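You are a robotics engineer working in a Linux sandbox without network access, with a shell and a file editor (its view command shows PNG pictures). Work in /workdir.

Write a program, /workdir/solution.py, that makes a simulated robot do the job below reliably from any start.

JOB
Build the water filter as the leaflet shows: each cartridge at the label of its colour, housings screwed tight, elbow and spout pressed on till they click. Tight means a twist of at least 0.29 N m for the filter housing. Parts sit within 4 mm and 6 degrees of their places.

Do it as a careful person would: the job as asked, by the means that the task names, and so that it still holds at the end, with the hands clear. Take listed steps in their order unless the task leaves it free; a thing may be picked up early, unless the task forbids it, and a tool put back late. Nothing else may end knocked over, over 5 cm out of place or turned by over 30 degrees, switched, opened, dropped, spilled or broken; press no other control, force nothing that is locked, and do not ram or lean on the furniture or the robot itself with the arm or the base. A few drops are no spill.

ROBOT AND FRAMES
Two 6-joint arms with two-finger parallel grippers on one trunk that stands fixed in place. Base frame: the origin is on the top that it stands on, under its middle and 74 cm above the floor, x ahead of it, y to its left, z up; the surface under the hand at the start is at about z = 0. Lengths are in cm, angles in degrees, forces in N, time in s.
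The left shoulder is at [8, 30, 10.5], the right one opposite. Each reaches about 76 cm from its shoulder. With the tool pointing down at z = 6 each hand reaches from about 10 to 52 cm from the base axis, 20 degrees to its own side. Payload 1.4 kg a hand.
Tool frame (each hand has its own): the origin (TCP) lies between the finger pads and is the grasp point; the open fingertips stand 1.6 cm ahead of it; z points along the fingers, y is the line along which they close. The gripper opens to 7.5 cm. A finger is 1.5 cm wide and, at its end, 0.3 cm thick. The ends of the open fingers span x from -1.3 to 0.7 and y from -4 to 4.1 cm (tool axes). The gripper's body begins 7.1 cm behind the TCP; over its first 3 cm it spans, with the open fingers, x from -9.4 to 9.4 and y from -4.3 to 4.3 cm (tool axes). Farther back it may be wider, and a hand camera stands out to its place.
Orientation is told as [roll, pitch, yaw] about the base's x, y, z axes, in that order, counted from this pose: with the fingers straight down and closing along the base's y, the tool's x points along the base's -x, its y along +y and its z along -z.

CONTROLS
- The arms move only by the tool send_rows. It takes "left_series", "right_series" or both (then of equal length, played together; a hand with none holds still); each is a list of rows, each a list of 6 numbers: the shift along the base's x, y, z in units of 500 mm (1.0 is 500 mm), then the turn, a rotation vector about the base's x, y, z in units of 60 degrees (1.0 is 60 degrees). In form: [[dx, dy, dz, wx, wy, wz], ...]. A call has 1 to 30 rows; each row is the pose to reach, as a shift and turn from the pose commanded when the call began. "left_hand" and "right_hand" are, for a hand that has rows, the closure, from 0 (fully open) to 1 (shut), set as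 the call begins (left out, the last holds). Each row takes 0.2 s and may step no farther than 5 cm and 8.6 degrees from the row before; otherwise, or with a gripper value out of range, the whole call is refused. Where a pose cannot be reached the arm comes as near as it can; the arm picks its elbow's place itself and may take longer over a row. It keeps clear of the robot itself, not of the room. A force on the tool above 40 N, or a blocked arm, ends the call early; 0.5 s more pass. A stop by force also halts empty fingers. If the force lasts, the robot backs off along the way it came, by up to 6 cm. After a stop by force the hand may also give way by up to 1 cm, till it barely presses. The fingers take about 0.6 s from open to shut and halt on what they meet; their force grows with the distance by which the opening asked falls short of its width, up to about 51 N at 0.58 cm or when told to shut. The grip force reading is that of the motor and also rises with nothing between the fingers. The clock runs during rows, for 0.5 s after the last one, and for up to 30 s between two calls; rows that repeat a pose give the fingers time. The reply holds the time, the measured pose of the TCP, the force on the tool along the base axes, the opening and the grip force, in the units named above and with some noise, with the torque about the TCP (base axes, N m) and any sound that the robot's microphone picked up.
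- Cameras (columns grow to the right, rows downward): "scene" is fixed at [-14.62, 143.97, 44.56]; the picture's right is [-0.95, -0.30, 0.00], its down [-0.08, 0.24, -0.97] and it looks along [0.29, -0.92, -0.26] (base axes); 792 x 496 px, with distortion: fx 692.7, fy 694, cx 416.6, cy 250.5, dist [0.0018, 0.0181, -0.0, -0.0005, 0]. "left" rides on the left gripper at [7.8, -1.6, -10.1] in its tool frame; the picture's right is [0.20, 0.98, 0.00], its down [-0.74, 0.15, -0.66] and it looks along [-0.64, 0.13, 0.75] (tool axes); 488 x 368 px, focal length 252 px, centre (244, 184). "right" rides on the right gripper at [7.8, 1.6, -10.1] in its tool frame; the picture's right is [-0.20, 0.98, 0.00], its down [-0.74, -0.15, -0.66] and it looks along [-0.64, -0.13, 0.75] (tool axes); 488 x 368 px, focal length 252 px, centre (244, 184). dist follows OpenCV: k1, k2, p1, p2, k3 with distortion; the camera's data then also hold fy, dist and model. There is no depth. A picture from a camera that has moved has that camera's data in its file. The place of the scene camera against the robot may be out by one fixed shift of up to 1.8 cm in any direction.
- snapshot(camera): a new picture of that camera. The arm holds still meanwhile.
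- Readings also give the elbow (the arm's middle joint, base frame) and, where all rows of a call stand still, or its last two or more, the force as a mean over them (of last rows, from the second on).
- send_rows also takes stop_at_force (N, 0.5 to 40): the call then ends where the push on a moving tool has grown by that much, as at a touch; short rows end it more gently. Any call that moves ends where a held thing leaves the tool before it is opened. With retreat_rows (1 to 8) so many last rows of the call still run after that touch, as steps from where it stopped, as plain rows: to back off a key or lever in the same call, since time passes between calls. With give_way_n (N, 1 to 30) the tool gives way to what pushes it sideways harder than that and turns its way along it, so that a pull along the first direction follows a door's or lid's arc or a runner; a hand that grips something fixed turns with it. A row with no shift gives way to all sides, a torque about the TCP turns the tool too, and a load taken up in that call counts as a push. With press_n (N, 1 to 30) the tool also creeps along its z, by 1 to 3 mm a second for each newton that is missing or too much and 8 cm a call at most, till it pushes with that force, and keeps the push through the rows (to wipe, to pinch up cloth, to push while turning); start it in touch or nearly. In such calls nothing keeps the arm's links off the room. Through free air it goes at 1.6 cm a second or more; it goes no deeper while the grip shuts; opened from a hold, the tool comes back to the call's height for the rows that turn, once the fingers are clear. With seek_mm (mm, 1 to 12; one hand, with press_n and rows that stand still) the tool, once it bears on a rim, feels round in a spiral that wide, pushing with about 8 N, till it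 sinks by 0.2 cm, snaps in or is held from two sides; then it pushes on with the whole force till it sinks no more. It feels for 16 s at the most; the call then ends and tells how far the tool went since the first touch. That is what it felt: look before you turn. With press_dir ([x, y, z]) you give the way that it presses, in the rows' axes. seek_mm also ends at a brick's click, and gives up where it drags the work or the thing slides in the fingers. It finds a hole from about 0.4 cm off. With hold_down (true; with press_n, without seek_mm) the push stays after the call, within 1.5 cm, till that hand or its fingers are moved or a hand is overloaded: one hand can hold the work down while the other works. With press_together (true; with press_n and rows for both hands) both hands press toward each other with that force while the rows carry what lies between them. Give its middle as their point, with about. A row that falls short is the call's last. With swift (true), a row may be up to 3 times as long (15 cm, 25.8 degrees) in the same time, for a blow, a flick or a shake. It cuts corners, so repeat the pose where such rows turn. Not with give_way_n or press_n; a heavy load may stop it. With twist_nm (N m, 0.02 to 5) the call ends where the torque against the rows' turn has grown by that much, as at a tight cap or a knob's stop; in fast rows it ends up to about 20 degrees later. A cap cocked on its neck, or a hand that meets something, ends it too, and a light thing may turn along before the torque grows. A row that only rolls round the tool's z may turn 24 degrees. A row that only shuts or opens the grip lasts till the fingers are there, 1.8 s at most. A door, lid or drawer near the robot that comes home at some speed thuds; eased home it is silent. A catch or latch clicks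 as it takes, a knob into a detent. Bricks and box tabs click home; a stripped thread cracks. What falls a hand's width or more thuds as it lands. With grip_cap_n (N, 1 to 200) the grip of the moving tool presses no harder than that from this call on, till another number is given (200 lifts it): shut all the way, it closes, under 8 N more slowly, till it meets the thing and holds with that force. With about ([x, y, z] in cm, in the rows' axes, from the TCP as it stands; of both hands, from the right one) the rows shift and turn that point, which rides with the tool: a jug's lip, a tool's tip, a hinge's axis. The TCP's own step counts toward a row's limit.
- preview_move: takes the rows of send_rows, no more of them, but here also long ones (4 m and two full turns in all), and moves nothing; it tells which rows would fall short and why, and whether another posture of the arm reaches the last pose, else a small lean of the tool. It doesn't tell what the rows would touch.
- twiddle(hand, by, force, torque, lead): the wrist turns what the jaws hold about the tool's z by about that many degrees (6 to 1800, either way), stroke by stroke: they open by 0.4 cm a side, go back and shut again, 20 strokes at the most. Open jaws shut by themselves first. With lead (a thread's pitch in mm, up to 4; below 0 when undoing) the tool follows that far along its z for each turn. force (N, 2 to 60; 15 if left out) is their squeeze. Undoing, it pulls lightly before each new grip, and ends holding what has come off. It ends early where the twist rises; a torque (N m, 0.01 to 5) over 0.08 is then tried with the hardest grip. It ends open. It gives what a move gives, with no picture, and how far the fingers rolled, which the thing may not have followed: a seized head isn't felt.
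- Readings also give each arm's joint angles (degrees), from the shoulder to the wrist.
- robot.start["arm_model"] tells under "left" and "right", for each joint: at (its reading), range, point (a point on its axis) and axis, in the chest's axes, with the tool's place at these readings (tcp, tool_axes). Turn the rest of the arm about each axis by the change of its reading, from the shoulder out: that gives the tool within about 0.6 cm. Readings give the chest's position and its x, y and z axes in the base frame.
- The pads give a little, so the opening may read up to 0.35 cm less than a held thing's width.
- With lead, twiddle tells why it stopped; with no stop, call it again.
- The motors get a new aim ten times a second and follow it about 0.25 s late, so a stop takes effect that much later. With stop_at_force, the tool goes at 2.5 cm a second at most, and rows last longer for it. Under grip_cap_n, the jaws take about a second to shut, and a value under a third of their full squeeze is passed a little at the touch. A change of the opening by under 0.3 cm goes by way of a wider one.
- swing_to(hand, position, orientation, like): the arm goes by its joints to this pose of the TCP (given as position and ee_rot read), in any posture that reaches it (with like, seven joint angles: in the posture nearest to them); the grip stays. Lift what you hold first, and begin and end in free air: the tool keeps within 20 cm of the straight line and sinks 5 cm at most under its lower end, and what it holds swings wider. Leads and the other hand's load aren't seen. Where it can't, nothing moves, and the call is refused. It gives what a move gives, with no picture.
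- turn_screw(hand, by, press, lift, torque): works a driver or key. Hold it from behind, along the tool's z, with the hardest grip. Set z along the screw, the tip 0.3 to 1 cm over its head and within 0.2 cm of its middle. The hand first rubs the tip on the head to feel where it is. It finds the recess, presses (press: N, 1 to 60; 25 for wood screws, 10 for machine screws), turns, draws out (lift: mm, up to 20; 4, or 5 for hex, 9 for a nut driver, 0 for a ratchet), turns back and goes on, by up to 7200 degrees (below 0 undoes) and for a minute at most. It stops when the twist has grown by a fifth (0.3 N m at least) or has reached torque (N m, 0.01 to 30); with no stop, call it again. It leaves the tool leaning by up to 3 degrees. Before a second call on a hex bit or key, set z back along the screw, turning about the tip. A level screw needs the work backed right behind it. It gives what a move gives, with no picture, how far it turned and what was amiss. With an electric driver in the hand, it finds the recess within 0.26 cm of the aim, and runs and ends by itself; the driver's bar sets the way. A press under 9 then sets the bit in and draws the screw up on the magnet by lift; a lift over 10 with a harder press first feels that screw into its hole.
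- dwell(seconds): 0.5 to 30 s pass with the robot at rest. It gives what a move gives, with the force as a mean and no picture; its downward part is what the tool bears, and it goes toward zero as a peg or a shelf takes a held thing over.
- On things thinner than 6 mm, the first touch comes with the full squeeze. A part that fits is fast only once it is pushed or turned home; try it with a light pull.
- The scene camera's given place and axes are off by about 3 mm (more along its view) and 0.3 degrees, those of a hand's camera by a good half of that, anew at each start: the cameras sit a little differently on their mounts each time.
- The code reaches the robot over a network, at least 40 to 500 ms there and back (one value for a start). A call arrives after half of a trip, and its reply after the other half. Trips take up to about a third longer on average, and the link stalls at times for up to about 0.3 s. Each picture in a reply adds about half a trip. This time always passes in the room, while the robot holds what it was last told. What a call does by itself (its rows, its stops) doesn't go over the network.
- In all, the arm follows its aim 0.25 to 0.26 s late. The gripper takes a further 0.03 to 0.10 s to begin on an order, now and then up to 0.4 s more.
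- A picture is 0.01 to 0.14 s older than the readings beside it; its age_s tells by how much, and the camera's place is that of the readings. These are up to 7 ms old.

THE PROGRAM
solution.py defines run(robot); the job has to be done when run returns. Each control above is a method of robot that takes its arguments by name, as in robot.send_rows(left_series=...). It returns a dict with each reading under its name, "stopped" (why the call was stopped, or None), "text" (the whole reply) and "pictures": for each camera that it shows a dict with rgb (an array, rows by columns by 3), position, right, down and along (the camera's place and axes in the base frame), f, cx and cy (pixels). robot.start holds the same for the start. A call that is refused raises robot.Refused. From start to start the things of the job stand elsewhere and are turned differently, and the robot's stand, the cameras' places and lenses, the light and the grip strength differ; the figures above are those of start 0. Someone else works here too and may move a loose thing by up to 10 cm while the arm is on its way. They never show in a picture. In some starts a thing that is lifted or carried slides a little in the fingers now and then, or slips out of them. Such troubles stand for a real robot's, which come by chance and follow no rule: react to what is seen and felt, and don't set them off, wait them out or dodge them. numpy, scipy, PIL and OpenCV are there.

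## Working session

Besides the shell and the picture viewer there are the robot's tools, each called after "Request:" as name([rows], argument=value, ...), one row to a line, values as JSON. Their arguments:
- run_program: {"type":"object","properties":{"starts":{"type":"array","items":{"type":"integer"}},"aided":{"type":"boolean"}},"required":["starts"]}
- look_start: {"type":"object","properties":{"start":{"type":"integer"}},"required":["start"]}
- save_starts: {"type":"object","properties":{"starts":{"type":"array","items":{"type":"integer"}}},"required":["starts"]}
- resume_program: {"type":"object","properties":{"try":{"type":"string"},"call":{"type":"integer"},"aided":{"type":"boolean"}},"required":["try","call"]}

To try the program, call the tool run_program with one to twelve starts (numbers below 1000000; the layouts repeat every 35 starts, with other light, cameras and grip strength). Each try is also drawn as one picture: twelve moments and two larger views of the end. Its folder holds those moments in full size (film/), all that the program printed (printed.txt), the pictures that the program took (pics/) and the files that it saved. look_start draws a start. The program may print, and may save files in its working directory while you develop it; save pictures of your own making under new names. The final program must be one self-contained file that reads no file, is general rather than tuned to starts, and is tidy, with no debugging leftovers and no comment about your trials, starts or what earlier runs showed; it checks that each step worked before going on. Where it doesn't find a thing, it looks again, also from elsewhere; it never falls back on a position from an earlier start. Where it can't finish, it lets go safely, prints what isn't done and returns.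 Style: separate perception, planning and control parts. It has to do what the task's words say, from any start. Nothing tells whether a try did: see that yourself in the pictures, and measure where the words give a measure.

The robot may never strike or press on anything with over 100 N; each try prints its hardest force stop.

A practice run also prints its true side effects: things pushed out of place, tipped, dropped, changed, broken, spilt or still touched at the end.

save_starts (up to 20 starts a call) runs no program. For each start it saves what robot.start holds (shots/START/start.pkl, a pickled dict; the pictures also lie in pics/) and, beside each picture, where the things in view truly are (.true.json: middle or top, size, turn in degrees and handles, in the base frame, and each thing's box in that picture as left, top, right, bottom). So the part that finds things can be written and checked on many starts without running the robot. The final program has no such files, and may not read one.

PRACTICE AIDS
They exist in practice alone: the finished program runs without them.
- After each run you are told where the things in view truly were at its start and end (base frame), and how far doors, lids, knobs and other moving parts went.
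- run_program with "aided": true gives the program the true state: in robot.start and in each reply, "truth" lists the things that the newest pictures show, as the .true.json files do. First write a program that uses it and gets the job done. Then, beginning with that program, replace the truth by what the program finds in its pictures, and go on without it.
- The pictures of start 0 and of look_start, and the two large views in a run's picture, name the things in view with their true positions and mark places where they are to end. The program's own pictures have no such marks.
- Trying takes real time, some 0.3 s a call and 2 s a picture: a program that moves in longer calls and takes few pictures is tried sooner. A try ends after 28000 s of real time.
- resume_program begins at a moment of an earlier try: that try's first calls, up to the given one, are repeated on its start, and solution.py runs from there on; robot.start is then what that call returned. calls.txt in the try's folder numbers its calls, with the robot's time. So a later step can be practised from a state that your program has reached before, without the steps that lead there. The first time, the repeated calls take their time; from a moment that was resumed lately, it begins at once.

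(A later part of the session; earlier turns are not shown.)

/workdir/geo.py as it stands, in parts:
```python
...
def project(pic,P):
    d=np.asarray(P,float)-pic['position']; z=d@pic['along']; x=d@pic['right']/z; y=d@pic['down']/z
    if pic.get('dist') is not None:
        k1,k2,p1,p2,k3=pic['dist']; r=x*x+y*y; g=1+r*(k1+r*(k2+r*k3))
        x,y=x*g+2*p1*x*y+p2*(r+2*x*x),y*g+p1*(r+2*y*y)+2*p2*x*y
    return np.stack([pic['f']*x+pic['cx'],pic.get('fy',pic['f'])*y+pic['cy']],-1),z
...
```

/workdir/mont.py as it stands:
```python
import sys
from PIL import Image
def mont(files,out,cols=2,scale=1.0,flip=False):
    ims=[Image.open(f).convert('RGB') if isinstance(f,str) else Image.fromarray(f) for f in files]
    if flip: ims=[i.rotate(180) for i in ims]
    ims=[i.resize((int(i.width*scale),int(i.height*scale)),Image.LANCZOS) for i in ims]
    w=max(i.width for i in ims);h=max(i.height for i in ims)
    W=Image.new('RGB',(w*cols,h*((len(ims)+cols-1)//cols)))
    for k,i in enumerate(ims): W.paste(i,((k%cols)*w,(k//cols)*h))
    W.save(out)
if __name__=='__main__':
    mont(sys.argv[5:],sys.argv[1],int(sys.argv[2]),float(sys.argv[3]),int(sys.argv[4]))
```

View /workdir/v/a.png

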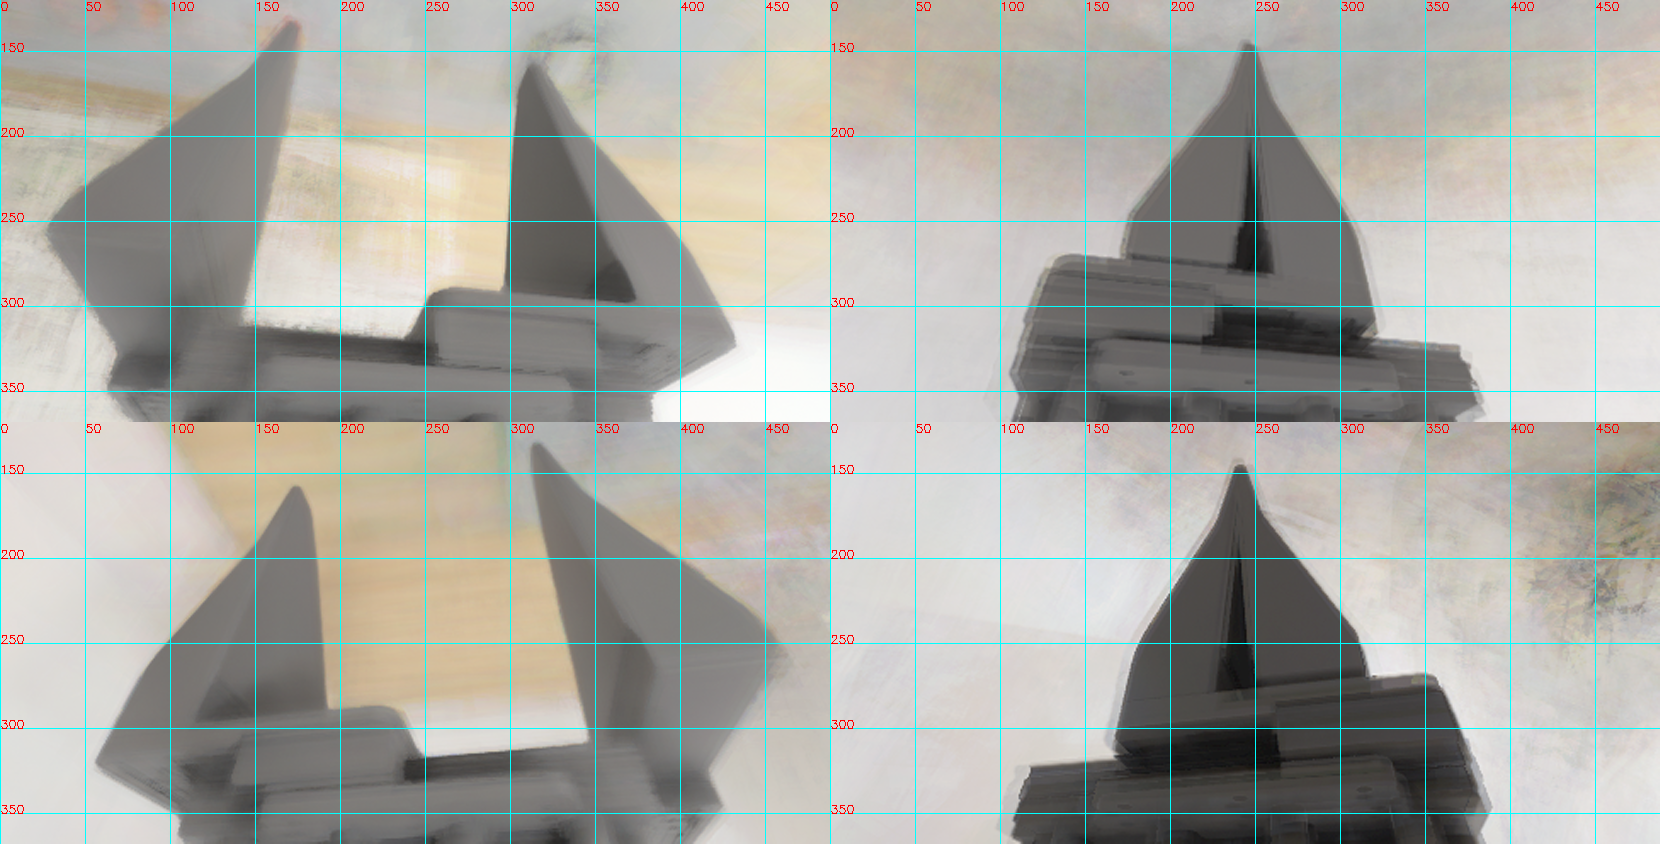

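```bash
cd /workdir; python3 -c "
import numpy as np
np.set_printoptions(precision=2,suppress=True)
c=np.array([7.77,-1.6,-10.13]); r=np.array([.2032,.9791,0]); a=np.array([-.6425,.1333,.7546]); d=np.cross(a,r)
def ray(u): v=a+r*(u[0]-244)/251.7+d*(u[1]-184)/251.7; return v/np.linalg.norm(v)
def tri(uo,uc,s):
    A=0;b=0
    for o,v in ((c-[0,s*3.75,0],ray(uo)),(c,ray(uc))):
        P=np.eye(3)-np.outer(v,v);A=A+P;b=b+P@o
    return np.linalg.solve(A,b)
for n,uo,uc,s in [('Atip',(174,132),(244,144),-1),('Abend',(143,164),(231,177),-1),('Acor',(45,230),(175,248),-1),('Btip',(314,157),(247,144),1),('Bbend',(335,190),(259,178),1),('Bcor',(403,262),(309,253),1),('Bcor2',(432,322),(321,312),1),('Bplate',(258,289),(130,271),1)]: print(n,tri(uo,uc,s))
for u,y in [((304,172),3.75),((297,290),3.75),((143,311),-3.75),((174,155),-3.75),((373,296),3.75),((28,256),-6.1),((68,330),-6.1),((65,345),-6.1),((385,350),6.1)]:
    v=ray(u); print(u,c+v*(y-c[1])/v[1])
for u in [(143,311),(255,319),(370,324),(383,355),(108,340)]:
    v=ray(u); print(u,c+v*(-7.1-c[2])/v[2])
from PIL import Image
from mont import mont
o=[]
for s,b in ((0,(230,125,390,285)),(14,(230,0,390,160)),(21,(220,130,380,290)),(32,(320,10,480,170)),(20,(300,0,460,160)),(12,(330,10,490,170))):
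    im=np.array(Image.open(f'shots/{s}/pics/000_scene.png').crop(b)); o.append((255*(im/255)**.6).astype('uint8'))
mont(o,'v/a.png',3,3)
"
```

```text
Atip [ 0.56 -0.11  1.64]
Abend [ 0.74 -0.73 -1.57]
Acor [ 0.86 -2.35 -5.5 ]
Btip [ 0.83 -0.01  1.21]
Bbend [ 0.69  0.57 -1.22]
Bcor [ 0.69  2.24 -4.94]
Bcor2 [ 0.62  2.22 -6.98]
Bplate [ 0.67 -3.44 -6.42]
(304, 172) [-0.55  3.75  1.57]
(297, 290) [-4.29  3.75 -3.8 ]
(143, 311) [-5.17 -3.75 -5.13]
(174, 155) [-0.65 -3.75  1.26]
(373, 296) [ 1.17  3.75 -6.61]
(28, 256) [ 0.79 -6.1  -6.28]
(68, 330) [-4.04 -6.1  -6.49]
(65, 345) [-4.42 -6.1  -6.89]
(385, 350) [-2.22  6.1  -6.96]
(143, 311) [-0.08 -2.9  -7.1 ]
(255, 319) [ 0.02  0.34 -7.1 ]
(370, 324) [ 0.37  3.91 -7.1 ]
(383, 355) [-2.36  6.04 -7.1 ]
(108, 340) [-2.77 -4.22 -7.1 ]
```

View /workdir/v/a.png

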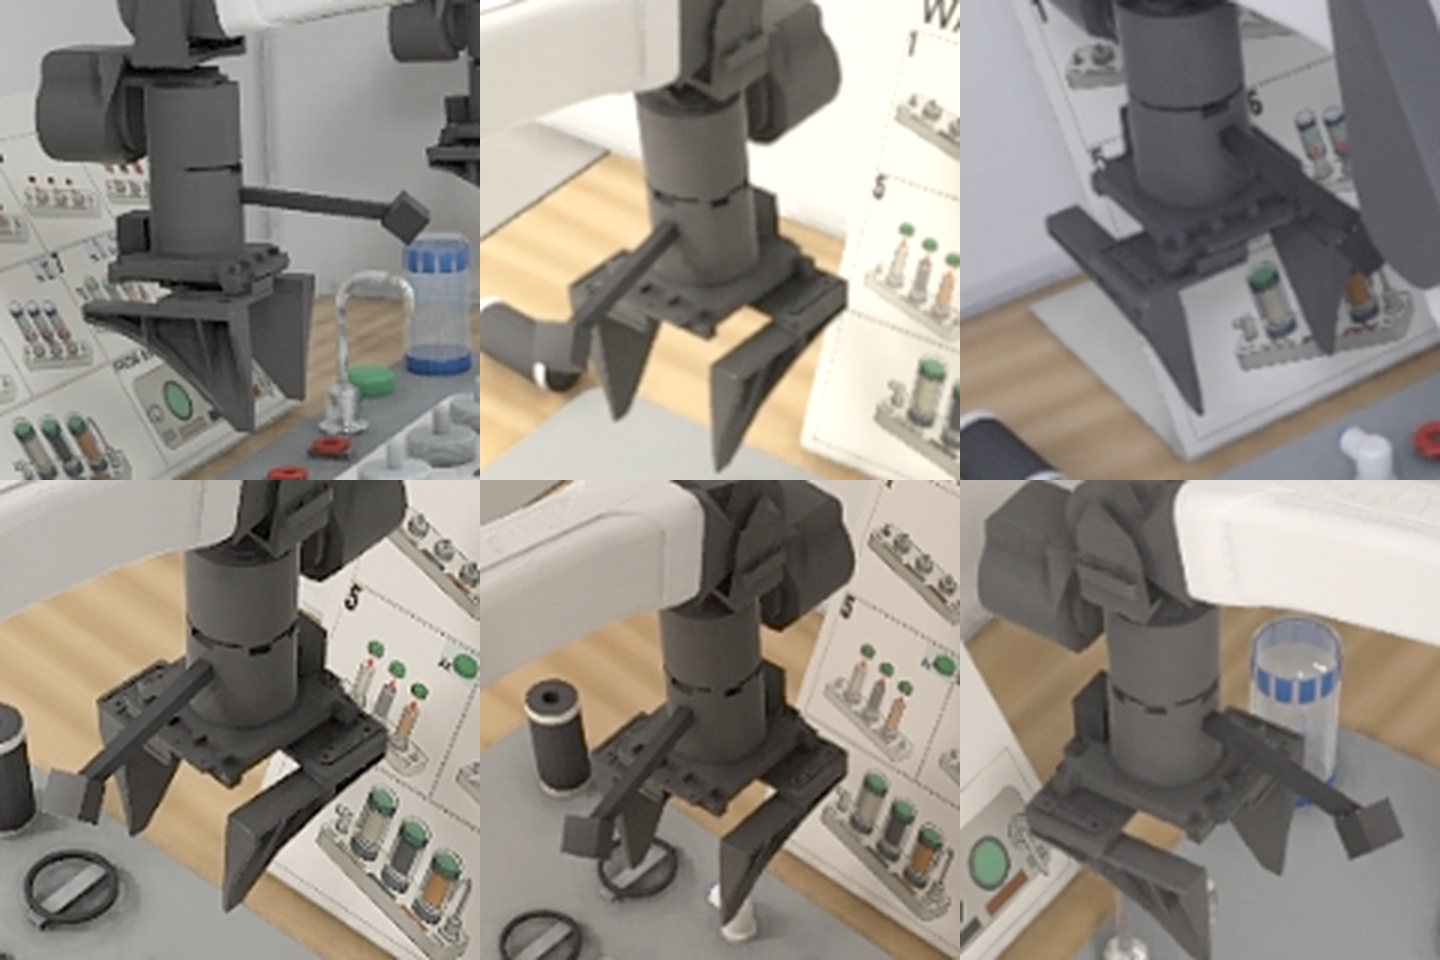

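```bash
mkdir -p /workdir/src; cd /workdir
cat > src/a_geometry.py <<'E'
import itertools
from dataclasses import dataclass, field

import cv2
import numpy as np
from scipy.optimize import least_squares
from scipy.spatial.transform import Rotation

# ======================================================================================
# Geometry. Lengths are in cm and angles in degrees; a pose is a 4 x 4 matrix.
# ======================================================================================

X, Y, Z = np.eye(3)


def norm(v):
    return np.linalg.norm(v, axis=-1)


def unit(v):
    return np.asarray(v) / np.maximum(norm(v), 1e-12)[..., None]


def wrap(angle):
    return (angle + 180.0) % 360.0 - 180.0


def heading(v):
    return np.degrees(np.arctan2(v[..., 1], v[..., 0]))


def angle_between(a, b):
    return np.degrees(np.arccos(np.clip(np.sum(unit(a) * unit(b), -1), -1.0, 1.0)))


def shift(v):
    """The pose(s) that shift by v."""
    v = np.asarray(v, float)
    pose = np.tile(np.eye(4), v.shape[:-1] + (1, 1))
    pose[..., :3, 3] = v
    return pose


def turn(axis, angle=1.0):
    """The pose(s) that turn by the rotation vector axis * angle."""
    vector = np.asarray(axis, float) * np.asarray(angle, float)[..., None]
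    pose = np.tile(np.eye(4), vector.shape[:-1] + (1, 1))
    matrix = Rotation.from_rotvec(vector.reshape(-1, 3), degrees=True).as_matrix()
    pose[..., :3, :3] = matrix.reshape(vector.shape[:-1] + (3, 3))
    return pose


def frame(x_axis, y_axis, z_axis, origin):
    pose = np.eye(4)
    pose[:3, :3] = Rotation.from_matrix(np.column_stack([x_axis, y_axis, z_axis])).as_matrix()
    pose[:3, 3] = origin
    return pose


def inverse(pose):
    return np.linalg.inv(pose)


def place_of(pose):
    return pose[..., :3, 3]


def axis_of(pose):
    return pose[..., :3, 2]


def turn_of(pose):
    return Rotation.from_matrix(pose[..., :3, :3]).as_rotvec(degrees=True)


def carry(pose, points):
    """Points (n x 3) moved by one pose, or by each of a stack of poses."""
    return np.asarray(points) @ np.swapaxes(pose[..., :3, :3], -1, -2) + pose[..., None, :3, 3]


def nudge(step):
    """The pose(s) of a step: three shifts and a rotation vector."""
    step = np.asarray(step, float)
    return shift(step[..., :3]) @ turn(step[..., 3:])


def step_of(pose):
    return np.concatenate([place_of(pose), turn_of(pose)], -1)


def about(point, pose):
    """The same motion, made about a point instead of the origin."""
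    return shift(point) @ pose @ shift(-np.asarray(point))


def swing(a, b):
    """The shortest turn that takes direction a to direction b."""
    return turn(unit(np.cross(a, b)), angle_between(a, b))


def blend(start, goal, fractions):
    """Poses on the straight way between two poses."""
    fractions = np.asarray(fractions, float)
    poses = turn(turn_of(goal @ inverse(start)), fractions) @ start
    poses[..., :3, 3] = place_of(start) + fractions[..., None] * (place_of(goal) - place_of(start))
    return poses


def circle(radius, height, centre=(0.0, 0.0), count=48):
    angles = np.arange(count) * 2 * np.pi / count
    return np.column_stack([centre[0] + radius * np.cos(angles), centre[1] + radius * np.sin(angles),
                            np.full(count, height)])


def lathe(profile, centre=(0.0, 0.0), count=48):
    """Points on the round body whose profile is a list of (radius, height)."""
    return np.vstack([circle(radius, height, centre, count) for radius, height in profile])


def grid(*ranges):
    return np.array(list(itertools.product(*ranges)), float)


def rounded_rectangle(half_x, half_y, radius, height):
    arc = circle(radius, height)
    return np.vstack([arc + [x * (half_x - radius), y * (half_y - radius), 0] for x, y in grid((-1, 1), (-1, 1))])
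E
cat > src/c_vision.py <<'E'
from a_geometry import *
# ======================================================================================
# Perception 1: pictures, and the fitting of a body's contours to them
# ======================================================================================

SIDES = {"left": 1.0, "right": -1.0}


def camera_mount(side):
    """The pose of a hand's camera in its tool frame."""
    s = SIDES[side]
    right, along = np.array([0.2032 * s, 0.9791, 0.0]), np.array([-0.6425, 0.1333 * s, 0.7546])
    return frame(right, np.cross(along, right), along, [7.77, -1.6 * s, -10.13])


# Sections of a finger in the tool frame: z, least x, greatest x, thickness.
FINGER = ((1.6, -0.6, 0.7, 0.2), (-1.4, -2.6, 0.75, 0.65), (-5.2, -5.3, 0.8, 2.3), (-7.0, -9.4, 0.8, 2.3))


def gripper_pieces(side, opening):
    """The gripper as convex clouds of points in the tool frame."""
    half, s = opening / 2, SIDES[side]
    pieces = [grid((-9.0, 0.2), (-4.3, 4.3), (-7.0, -9.0)),
              grid((-1.0, 0.7), (s * (half - 3.6), s * half), (-6.4, -7.1))]
    for way in (-1, 1):
        sections = [grid((low, high), (way * half, way * (half + thick)), [z]) for z, low, high, thick in FINGER]
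        pieces += [np.vstack(pair) for pair in itertools.pairwise(sections)]
    return pieces


class View:
    """A picture with the model of its camera."""

    def __init__(self, picture, pose=None, side=None, opening=0.0):
        self.rgb = cv2.GaussianBlur(np.asarray(picture["rgb"], np.float32), (0, 0), 0.6)
        self.focal = np.array([picture["f"], picture.get("fy", picture["f"])])
        self.centre = np.array([picture["cx"], picture["cy"]]) - 0.5
        self.lens = picture.get("dist")
        self.size = np.array(self.rgb.shape[1::-1])
        self.side = side
        self.pose = pose
        if pose is None:
            self.pose = frame(picture["right"], picture["down"], picture["along"], picture["position"])
        self.gripper = np.zeros(self.rgb.shape[:2], np.uint8)
        if side:
            tool = self.pose @ inverse(camera_mount(side))
            self.gripper = self.cover([carry(tool, piece) for piece in gripper_pieces(side, opening)], 5)

    @property
    def eye(self):
        return place_of(self.pose)

    def depth(self, points):
        return (points - self.eye) @ axis_of(self.pose)

    def project(self, points):
        """The pixels of points given in the base frame."""
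        local = (points - self.eye) @ self.pose[:3, :3]
        flat = np.clip(local[..., :2] / np.maximum(local[..., 2:], 0.05), -40, 40)
        if self.lens is not None:
            square = np.minimum(np.sum(flat ** 2, -1, keepdims=True), 1.5)
            k1, k2, p1, p2, k3 = self.lens
            flat = (flat * (1 + square * (k1 + square * (k2 + square * k3)))
                    + 2 * flat * (flat @ [p2, p1])[..., None] + square * [p2, p1])
        return flat * self.focal + self.centre

    def cover(self, clouds, margin=0):
        """The mask of what convex clouds of points (base frame) cover, grown by a margin in pixels."""
        mask = np.zeros(self.rgb.shape[:2], np.uint8)
        for cloud in clouds:
            cloud = cloud[self.depth(cloud) > 0.5]
            if len(cloud) > 2:
                hull = cv2.convexHull(np.round(self.project(cloud)).astype(np.int32))
                cv2.fillConvexPoly(mask, hull, 1)
                if margin:
                    cv2.polylines(mask, [hull], True, 1, 2 * margin)
        return mask

    def shows(self, pixels, hidden=None):
        """Which pixels lie in the picture, clear of the gripper and of a mask."""
        inside = np.all((pixels > 2) & (pixels < self.size - 3), -1)
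        return inside & (pick(self.gripper if hidden is None else self.gripper | hidden, pixels) == 0)


def pick(image, pixels):
    """The values of the nearest pixels."""
    columns = np.clip(np.round(pixels[..., 0]), 0, image.shape[1] - 1).astype(int)
    rows = np.clip(np.round(pixels[..., 1]), 0, image.shape[0] - 1).astype(int)
    return image[rows, columns]


# What a surface has more of than its surroundings, as weights of red, green and blue.
LIGHTER = np.array([0.2, 0.3, 0.5])
DARKER = np.array([-0.4, -0.4, -0.2])
REDDER = np.array([0.7, -0.7, 0.0])
GREENER = np.array([-0.8, 1.1, -0.3])
BLUER = np.array([-0.8, -0.2, 1.0])
YELLOWER = np.array([0.7, 0.3, -1.0])


@dataclass
class Silhouette:
    """The outline of a convex cloud of points. Without a contrast, any change of colour counts."""
    cloud: np.ndarray
    contrast: np.ndarray = None
    weight: float = 1.0
    behind: tuple = ()

    def sample(self, view, pose):
        """Points on the contour (body frame) and their outward normals in the picture."""
        cloud = self.cloud[view.depth(carry(pose, self.cloud)) > 2.0]
        if len(cloud) < 3:
            return np.zeros((0, 3)), np.zeros((0, 2))
        pixels = view.project(carry(pose, cloud))
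        order = cv2.convexHull(pixels.astype(np.float32), returnPoints=False)[:, 0]
        order = np.append(order, order[0])
        sides = np.diff(pixels[order], axis=0)
        length = np.append(0, np.cumsum(np.minimum(norm(sides), 200.0)))
        count = int(np.clip(length[-1] / 4, 16, 400))
        along = np.interp((np.arange(count) + 0.5) / count * length[-1], length, np.arange(len(order)))
        index = np.minimum(along.astype(int), len(sides) - 1)
        points = cloud[order[index]] + (along - index)[:, None] * (cloud[order[index + 1]] - cloud[order[index]])
        return points, unit(sides[index, ::-1] * [1, -1])


@dataclass
class Tube:
    """Both outlines of a round tube along a curve."""
    curve: np.ndarray
    radius: float
    contrast: np.ndarray = None
    weight: float = 1.0
    behind: tuple = ()

    def sample(self, view, pose):
        sight = self.curve - carry(inverse(pose), [view.eye])
        out = self.radius * unit(np.cross(np.gradient(self.curve, axis=0), sight))
        middles, points = np.vstack([self.curve, self.curve]), np.vstack([self.curve + out, self.curve - out])
        return points, unit(view.project(carry(pose, points)) - view.project(carry(pose, middles)))


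@dataclass
class Rim:
    """A circle on a round body where the colour changes, as far as its surface faces the camera."""
    radius: float
    height: float
    out: tuple
    facing: tuple
    contrast: np.ndarray = None
    weight: float = 1.0
    behind: tuple = ()

    def sample(self, view, pose):
        """'out' (away from the coloured side) and 'facing' are given as (radial, axial) directions."""
        points, radial = circle(self.radius, self.height), circle(1.0, 0.0)
        sight = unit(carry(inverse(pose), [view.eye]) - points)
        seen = np.sum(sight * unit(self.facing[0] * radial + self.facing[1] * Z), 1) > 0.15
        pixels = view.project(carry(pose, points))
        normals = unit((np.roll(pixels, -1, 0) - np.roll(pixels, 1, 0))[:, ::-1] * [1, -1])
        out = view.project(carry(pose, points + 0.1 * (self.out[0] * radial + self.out[1] * Z))) - pixels
        return points[seen], (normals * np.sign(np.sum(normals * out, 1))[:, None])[seen]


@dataclass
class Trace:
    """The visible contour points of a body in one view, and the edges found for them."""
    points: np.ndarray
    normals: np.ndarray
    contrasts: np.ndarray
    weights: np.ndarray
    edges: np.ndarray = None
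    strengths: np.ndarray = None

    def gaps(self, view, pose):
        """How far, in pixels, each contour point lies outside its edge."""
        return np.sum((view.project(carry(pose, self.points)) - self.edges) * self.normals, -1)


def trace(view, contours, pose, hidden=None):
    columns = []
    for contour in contours:
        points, normals = contour.sample(view, pose)
        pixels = view.project(carry(pose, points))
        seen = view.shows(pixels, hidden)
        if contour.behind and seen.any():
            seen &= pick(view.cover([carry(pose, cloud) for cloud in contour.behind], 2), pixels) == 0
        contrast = np.zeros(3) if contour.contrast is None else contour.contrast
        columns.append((points[seen], normals[seen], np.tile(contrast, (seen.sum(), 1)),
                        np.full(seen.sum(), contour.weight)))
    return Trace(*map(np.concatenate, zip(*columns)))


def edge_response(change, contrasts):
    """How much a change of colour from outside to inside looks like the expected edge."""
    signed = np.sum(change * contrasts, -1)
    return np.where(contrasts.any(-1), np.maximum(signed, 0), 0.6 * norm(change))


def find_edges(view, outline, pose, reach):
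    """Look along each normal, up to 'reach' pixels, for the best edge."""
    offsets = np.arange(-reach - 2, reach + 2.1, 0.5)
    pixels = view.project(carry(pose, outline.points))
    probes = (pixels[:, None] + offsets[:, None] * outline.normals[:, None]).astype(np.float32)
    colours = cv2.remap(view.rgb, probes, None, cv2.INTER_CUBIC, borderMode=cv2.BORDER_REPLICATE)
    response = edge_response(colours[:, :-4] - colours[:, 4:], outline.contrasts[:, None])
    before, middle, after, offsets = response[:, :-2], response[:, 1:-1], response[:, 2:], offsets[3:-3]
    merit = middle / (middle + 25) * np.exp(-0.5 * (offsets / reach) ** 2) * ((middle >= before) & (middle > after))
    best = np.arange(len(pixels)), merit.argmax(1)
    bend = np.maximum(2 * middle[best] - before[best] - after[best], 1e-6)
    found = offsets[best[1]] + np.clip(0.25 * (after[best] - before[best]) / bend, -0.25, 0.25)
    outline.edges = pixels + found[:, None] * outline.normals
    outline.strengths = np.clip((middle[best] - 3) / 9, 0, 1) * (merit[best] > 0)


def rank_poses(view, contours, pose, candidates, hidden=None, blur=2.0):
    """How well the contours, as seen at 'pose', match the picture's edges at each candidate pose."""
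    outline = trace(view, contours, pose, hidden)
    keep = slice(None, None, len(outline.points) // 160 + 1)
    normals, weights = outline.normals[keep], outline.weights[keep]
    smooth = cv2.GaussianBlur(view.rgb, (0, 0), blur)
    pixels = view.project(carry(candidates, outline.points[keep]))
    change = pick(smooth, pixels - blur * normals) - pick(smooth, pixels + blur * normals)
    response = edge_response(change, outline.contrasts[keep]) * view.shows(pixels, hidden)
    return response / (response + 25) @ weights / max(weights.sum(), 1.0)


@dataclass
class Fit:
    pose: np.ndarray
    support: float  # the share of the visible contour that lies on an edge
    count: float  # the number of such contour points
    information: np.ndarray  # what the pictures tell of a step of the body, in its own frame
    traces: list


EDGE_NOISE = 0.8


def fit_body(views, contours, pose, spread, hidden=None, start=None, reaches=(6, 4, 3, 2, 2)):
    """Move a body till its contours lie on the edges of the views.

    'spread' tells how far it may be from 'pose': three shifts and three turns in its own frame.
    """
    hidden = hidden or [None] * len(views)
    stiffness = np.diag(np.asarray(spread, float) ** -2)
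    probes = nudge(np.vstack([np.zeros(6), 0.01 * np.eye(6)]))
    current = pose if start is None else start
    for reach in reaches:
        traces = [(view, trace(view, contours, current, mask)) for view, mask in zip(views, hidden)]
        traces = [(view, outline) for view, outline in traces if len(outline.points)]
        if not traces:
            return Fit(pose, 0.0, 0.0, np.zeros((6, 6)), [])
        for view, outline in traces:
            find_edges(view, outline, current, reach)
        weights = np.concatenate([outline.weights for _, outline in traces])
        strengths = np.concatenate([outline.strengths for _, outline in traces])
        for scale in (0.6 * reach, 0.35 * reach, 0.25 * reach):
            gaps = np.hstack([outline.gaps(view, current @ probes) for view, outline in traces])
            slopes = (gaps[1:] - gaps[0]) / 0.01
            weighted = slopes * weights * strengths / (1 + (gaps[0] / scale) ** 2) / EDGE_NOISE ** 2
            information = weighted @ slopes.T
            pull = weighted @ gaps[0] + stiffness @ step_of(inverse(pose) @ current)
            current = current @ nudge(-np.linalg.solve(information + stiffness, pull))
    count = np.sum(weights * strengths * np.exp(-0.5 * gaps[0] ** 2))
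    return Fit(current, count / weights.sum(), count, information, traces)
E
cat > dev.py <<'E'
import sys; sys.path.insert(0,'/workdir/src')
import pickle, glob, json
from c_vision import *
from mont import mont
np.set_printoptions(precision=2,suppress=True,linewidth=170)
def tpose(t):
    return shift(t['centre'])@turn(Z,t['yaw'])
def draw(view,items,scale=2,crop=None,flip=True):
    im=cv2.resize(view.rgb.clip(0,255).astype(np.uint8),None,fx=scale,fy=scale,interpolation=cv2.INTER_CUBIC)
    allp=[]
    for pts,col in items:
        if len(pts)==0: continue
        uv=view.project(pts) if pts.shape[-1]==3 else pts
        allp.append(uv)
        for u in uv: cv2.circle(im,(int(round((u[0]+.5)*scale-.5)),int(round((u[1]+.5)*scale-.5))),1,col,-1)
    if crop:
        c=(np.clip(allp[0].mean(0),crop,view.size-crop)*scale).astype(int) if allp else (view.size*scale//2).astype(int); r=int(crop*scale)
        im=im[c[1]-r:c[1]+r,c[0]-r:c[0]+r]
    return np.ascontiguousarray(im[::-1,::-1] if flip and view.side else im)
def fitpts(f,k=0):
    if not f.traces: return []
    v,t=f.traces[k]; g=np.abs(t.gaps(v,f.pose)); ok=(g<1)&(t.strengths>.3); P=carry(f.pose,t.points)
    return [(P[ok],(0,255,0)),(P[~ok],(255,0,255))]
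E
cat > shape_man.py <<'E'
from dev import *
P0=dict(h=3.2,cr=1.8,fil=.3,bx=7.5,by=1.0,br=2.3,bh=1.6,bc=.15,px=13.7,py=1.0,pr=1.3,ph=.2,lx=7.5,ly=-3.5,lw=3.1,lh=.85,sr=.6,sh=3.6,sc=.2,tr=.45,th=1.9,hx=16.5,hy=5.2)
def dense(c,n=12):
    return np.vstack([c]+[np.linspace(c[i],c[j],n) for i,j in ((0,1),(1,3),(3,2),(2,0))])
def model(p):
    g=type('o',(),p)
    body=np.vstack([rounded_rectangle(g.hx-i,g.hy-i,g.cr-i,z) for i,z in ((g.fil,0),(.3*g.fil,-.3*g.fil),(0,-g.fil),(0,-g.h))]+[grid(np.linspace(-14,14,15),(-g.hy+i,g.hy-i),[z]) for i,z in ((g.fil,0),(.3*g.fil,-.3*g.fil),(0,-g.fil),(0,-g.h))])
    boss=[lathe([(g.br,0),(g.br,g.bh-g.bc),(g.br-g.bc,g.bh)],(k*g.bx,g.by)) for k in(-1,0,1)]
    spig=[lathe([(g.sr,g.bh),(g.sr,g.sh-g.sc),(g.sr-g.sc,g.sh)],(k*g.bx,g.by)) for k in(-1,0,1)]
    disc=[lathe([(g.pr,0),(g.pr,g.ph)],(k*g.px,g.py)) for k in(-1,1)]
    stem=[lathe([(g.tr,g.ph),(g.tr,g.th-.15),(g.tr-.12,g.th)],(k*g.px,g.py)) for k in(-1,1)]
    lab=[grid((k*g.lx-g.lw,k*g.lx+g.lw),(g.ly-g.lh,g.ly+g.lh),[0.02]) for k in(-1,0,1)]
    al=tuple(boss+spig+stem)
    return [Silhouette(body,LIGHTER,.5,al)]+[Silhouette(b,DARKER,1,tuple(x for x in al if x is not b)) for b in boss+disc]+[Silhouette(l,c,1,al) for l,c in zip(lab,(YELLOWER,DARKER,YELLOWER))]+[Silhouette(s,None,.5) for s in spig+stem]
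def load():
    out=[]
    for f in sorted(glob.glob('runs/004_*/data.pkl')):
        D=pickle.load(open(f,'rb')); M=[t for t in D[0]['truth'] if 'manif' in t['name']][0]
        for d in D:
            if d['cam']!='scene': out.append((View(d['pic'],None,d['cam'],d['read'][d['cam']+'_width']),tpose(M)@shift([0,0,-.2]),f,d))
    for f in sorted(glob.glob('runs/003_*/snap*left*.pkl'))[7:]:
        d=pickle.load(open(f,'rb')); out.append((View(d['pictures']['left'],None,'left',7.5),shift([33.5,16,3.9])@turn(Z,-90),f,d))
    return out
def coarse(v,C,T):
    c=v.pose@turn(grid(np.arange(-7,7.1,.8),np.arange(-7,7.1,.8),np.arange(-6,6.1,2)))@inverse(v.pose)@T
    if len(trace(v,C,T).points)<80: return None
    s=rank_poses(v,C,T,c,blur=3)
    return max((fit_body([v],C,T,[3,3,3,6,6,6],start=c[i],reaches=(10,8,6,4,3,2)) for i in np.argsort(-s)[:2]),key=lambda f:f.count)
if __name__=='__main__':
    L=load(); C=model(P0); F=[]
    for v,T,f,d in L:
        r=coarse(v,C,T); F.append(r)
    print(np.array([r.support if r else 0 for r in F]))
    pickle.dump([r and r.pose for r in F],open('manposes.pkl','wb'))
    k=[i for i,r in enumerate(F) if r]
    mont([draw(L[i][0],fitpts(F[i]),1.6) for i in (k[1],k[6],k[-2],k[-3])],'v/a.png')
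E
time python3 shape_man.py
```

```text
[0.   0.41 0.38 0.39 0.49 0.   0.46 0.36 0.38 0.43 0.48 0.45 0.35 0.36 0.36 0.35 0.43 0.39 0.43 0.   0.   0.5  0.5  0.51 0.55 0.   0.   0.   0.   0.   0.   0.   0.
 0.   0.   0.   0.   0.   0.   0.   0.5  0.46 0.47 0.61 0.53 0.35 0.47 0.45 0.39 0.44 0.45 0.44 0.46 0.45 0.33 0.35 0.48 0.   0.   0.77 0.61 0.   0.   0.   0.65 0.62
 0.62 0.61 0.62 0.6  0.59 0.6  0.6  0.61 0.61 0.63 0.   0.07 0.51 0.6  0.48 0.53 0.49 0.57 0.55 0.5  0.53 0.56 0.54 0.61 0.43 0.42 0.56 0.45 0.56 0.   0.   0.57 0.52
 0.53 0.53 0.   0.   0.   0.   0.   0.   0.   0.   0.   0.   0.   0.   0.   0.   0.54 0.39 0.4  0.58 0.65 0.48 0.46 0.34 0.34 0.41 0.36 0.46 0.36 0.4  0.36 0.47 0.44
 0.46 0.   0.   0.47 0.58 0.67 0.67 0.   0.41 0.42 0.4  0.38 0.   0.4  0.36 0.33 0.43 0.43 0.4  0.48 0.36 0.48 0.55 0.43 0.34 0.35]
real	0m17.518s
user	0m16.619s
sys	0m0.941s
```

View /workdir/v/a.png

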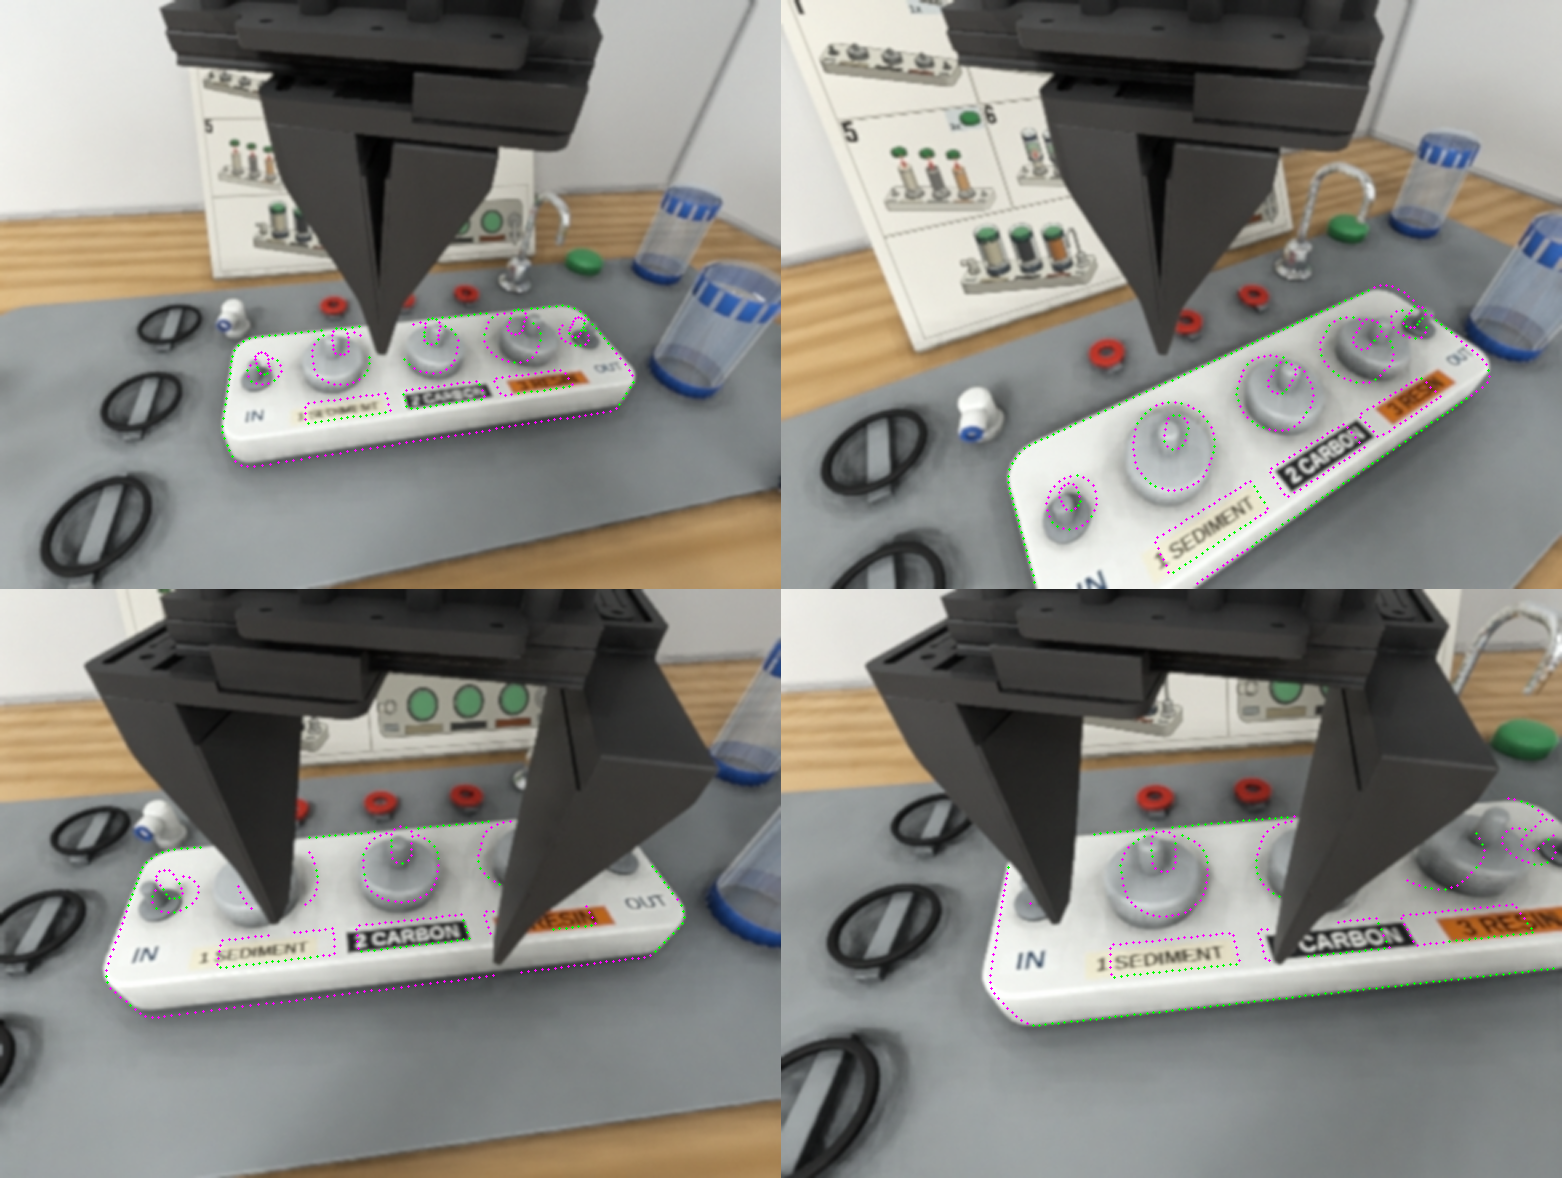

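```bash
cd /workdir; cat > shapefit.py <<'E'
from dev import *
def shape_step(model,p,keys,items,reach,spread,prior=1.0):
    """items: (view,pose,hidden). joint GN step on shape params, poses marginalised"""
    Cs=[model(p)]+[model({**p,k:p[k]+.01}) for k in keys]
    probes=nudge(np.vstack([np.zeros(6),.01*np.eye(6)]))
    H=np.eye(len(keys))/prior**2; g=np.zeros(len(keys)); res=[[] for _ in Cs[0]]
    for v,T,hid in items:
        Js=[];Jp=[];r=[];w=[]
        for i,c in enumerate(Cs[0]):
            t=trace(v,[c],T,hid)
            if not len(t.points): continue
            find_edges(v,t,T,reach)
            G=t.gaps(v,T@probes)
            if isinstance(c,Silhouette):
                j=norm(t.points[:,None]-c.cloud).argmin(1); d=[C[i].cloud[j]-c.cloud[j] for C in Cs[1:]]
                if len(c.cloud)==4:
                    d=[x*(np.abs(t.points-c.cloud[j])<1e-6) for x in d]
            else:
                a=c.sample(v,T)[0]; j=norm(t.points[:,None]-a).argmin(1); d=[]
                for C in Cs[1:]:
                    b=C[i].sample(v,T)[0]; d.append(b[j]-a[j] if len(a)==len(b) else 0*a[j])
            u=v.project(carry(T,t.points))
            Js.append(np.array([np.sum((v.project(carry(T,t.points+x))-u)*t.normals,1) for x in d]).T/.01)
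            Jp.append((G[1:]-G[0]).T/.01); r.append(G[0]); w.append(t.weights*t.strengths/(1+(G[0]/(.3*reach))**2)); res[i]+=list(G[0][t.strengths>.5])
        if not r: continue
        Js,Jp,r,w=map(np.concatenate,(Js,Jp,r,w))
        A=np.linalg.inv(Jp.T*w@Jp+np.diag(np.array(spread,float)**-2)); B=Js.T*w@Jp
        H+=Js.T*w@Js-B@A@B.T; g+=Js.T*w@r-B@A@(Jp.T*w@r)
    d=-np.linalg.solve(H,g)
    return {**p,**{k:p[k]+x for k,x in zip(keys,d)}},res
def showp(p): print({k:round(float(v),3) for k,v in p.items()})
def showres(res): print(' '.join(f'{np.median(r):.2f}/{1.48*np.median(np.abs(r-np.median(r))):.2f}' if len(r) else '-' for r in res))
E
cat > t1.py <<'E'
from shape_man import *
from shapefit import *
p={**P0,'bx':8.2,'lx':8.2,'by':.6,'py':.6,'px':14.2,'ly':-3.7,'h':3.0,'lw':3.2}
L=load(); C=model(p)
F=[coarse(v,C,T) for v,T,f,d in L]
k=[i for i,r in enumerate(F) if r and r.support>.3]
for reach in (5,5,4,3,3,2,2,2,2):
    keys=[x for x in p if x not in('hx','hy')+(('fil','bc','sc','ph') if reach>3 else ())]
    p,res=shape_step(model,p,keys,[(L[i][0],F[i].pose,None) for i in k],reach,[3,3,3,6,6,6]); C=model(p)
    for i in k: F[i]=fit_body([L[i][0]],C,L[i][1],[3,3,3,6,6,6],start=F[i].pose,reaches=(reach+2,reach))
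    print(np.mean([F[i].support for i in k]).round(3),end=' ')
showp(p); showres(res)
pickle.dump((p,[r and (r.pose,r.support,r.information) for r in F]),open('manposes.pkl','wb'))
mont([draw(L[i][0],fitpts(F[i]),1.6) for i in (k[-5],k[6],k[-6],k[-1])],'v/a.png')
E
time python3 t1.py
```

```text
0.701 0.796 0.815 0.825 0.826 0.831 0.832 0.831 0.831 {'h': 2.799, 'cr': 1.801, 'fil': 0.266, 'bx': 8.4, 'by': 0.006, 'br': 2.383, 'bh': 1.723, 'bc': 0.154, 'px': 14.292, 'py': -0.0, 'pr': 1.198, 'ph': 0.223, 'lx': 8.396, 'ly': -3.997, 'lw': 3.365, 'lh': 0.677, 'sr': 0.533, 'sh': 3.62, 'sc': 0.21, 'tr': 0.455, 'th': 1.885, 'hx': 16.5, 'hy': 5.2}
-0.00/0.15 0.02/0.35 0.02/0.39 0.04/0.33 -0.01/0.17 0.01/0.16 -0.24/0.20 0.13/0.19 0.14/0.26 0.03/0.46 -0.04/0.55 0.05/0.57 -0.01/0.47 0.09/0.51
real	0m46.560s
user	0m45.751s
sys	0m0.788s
```

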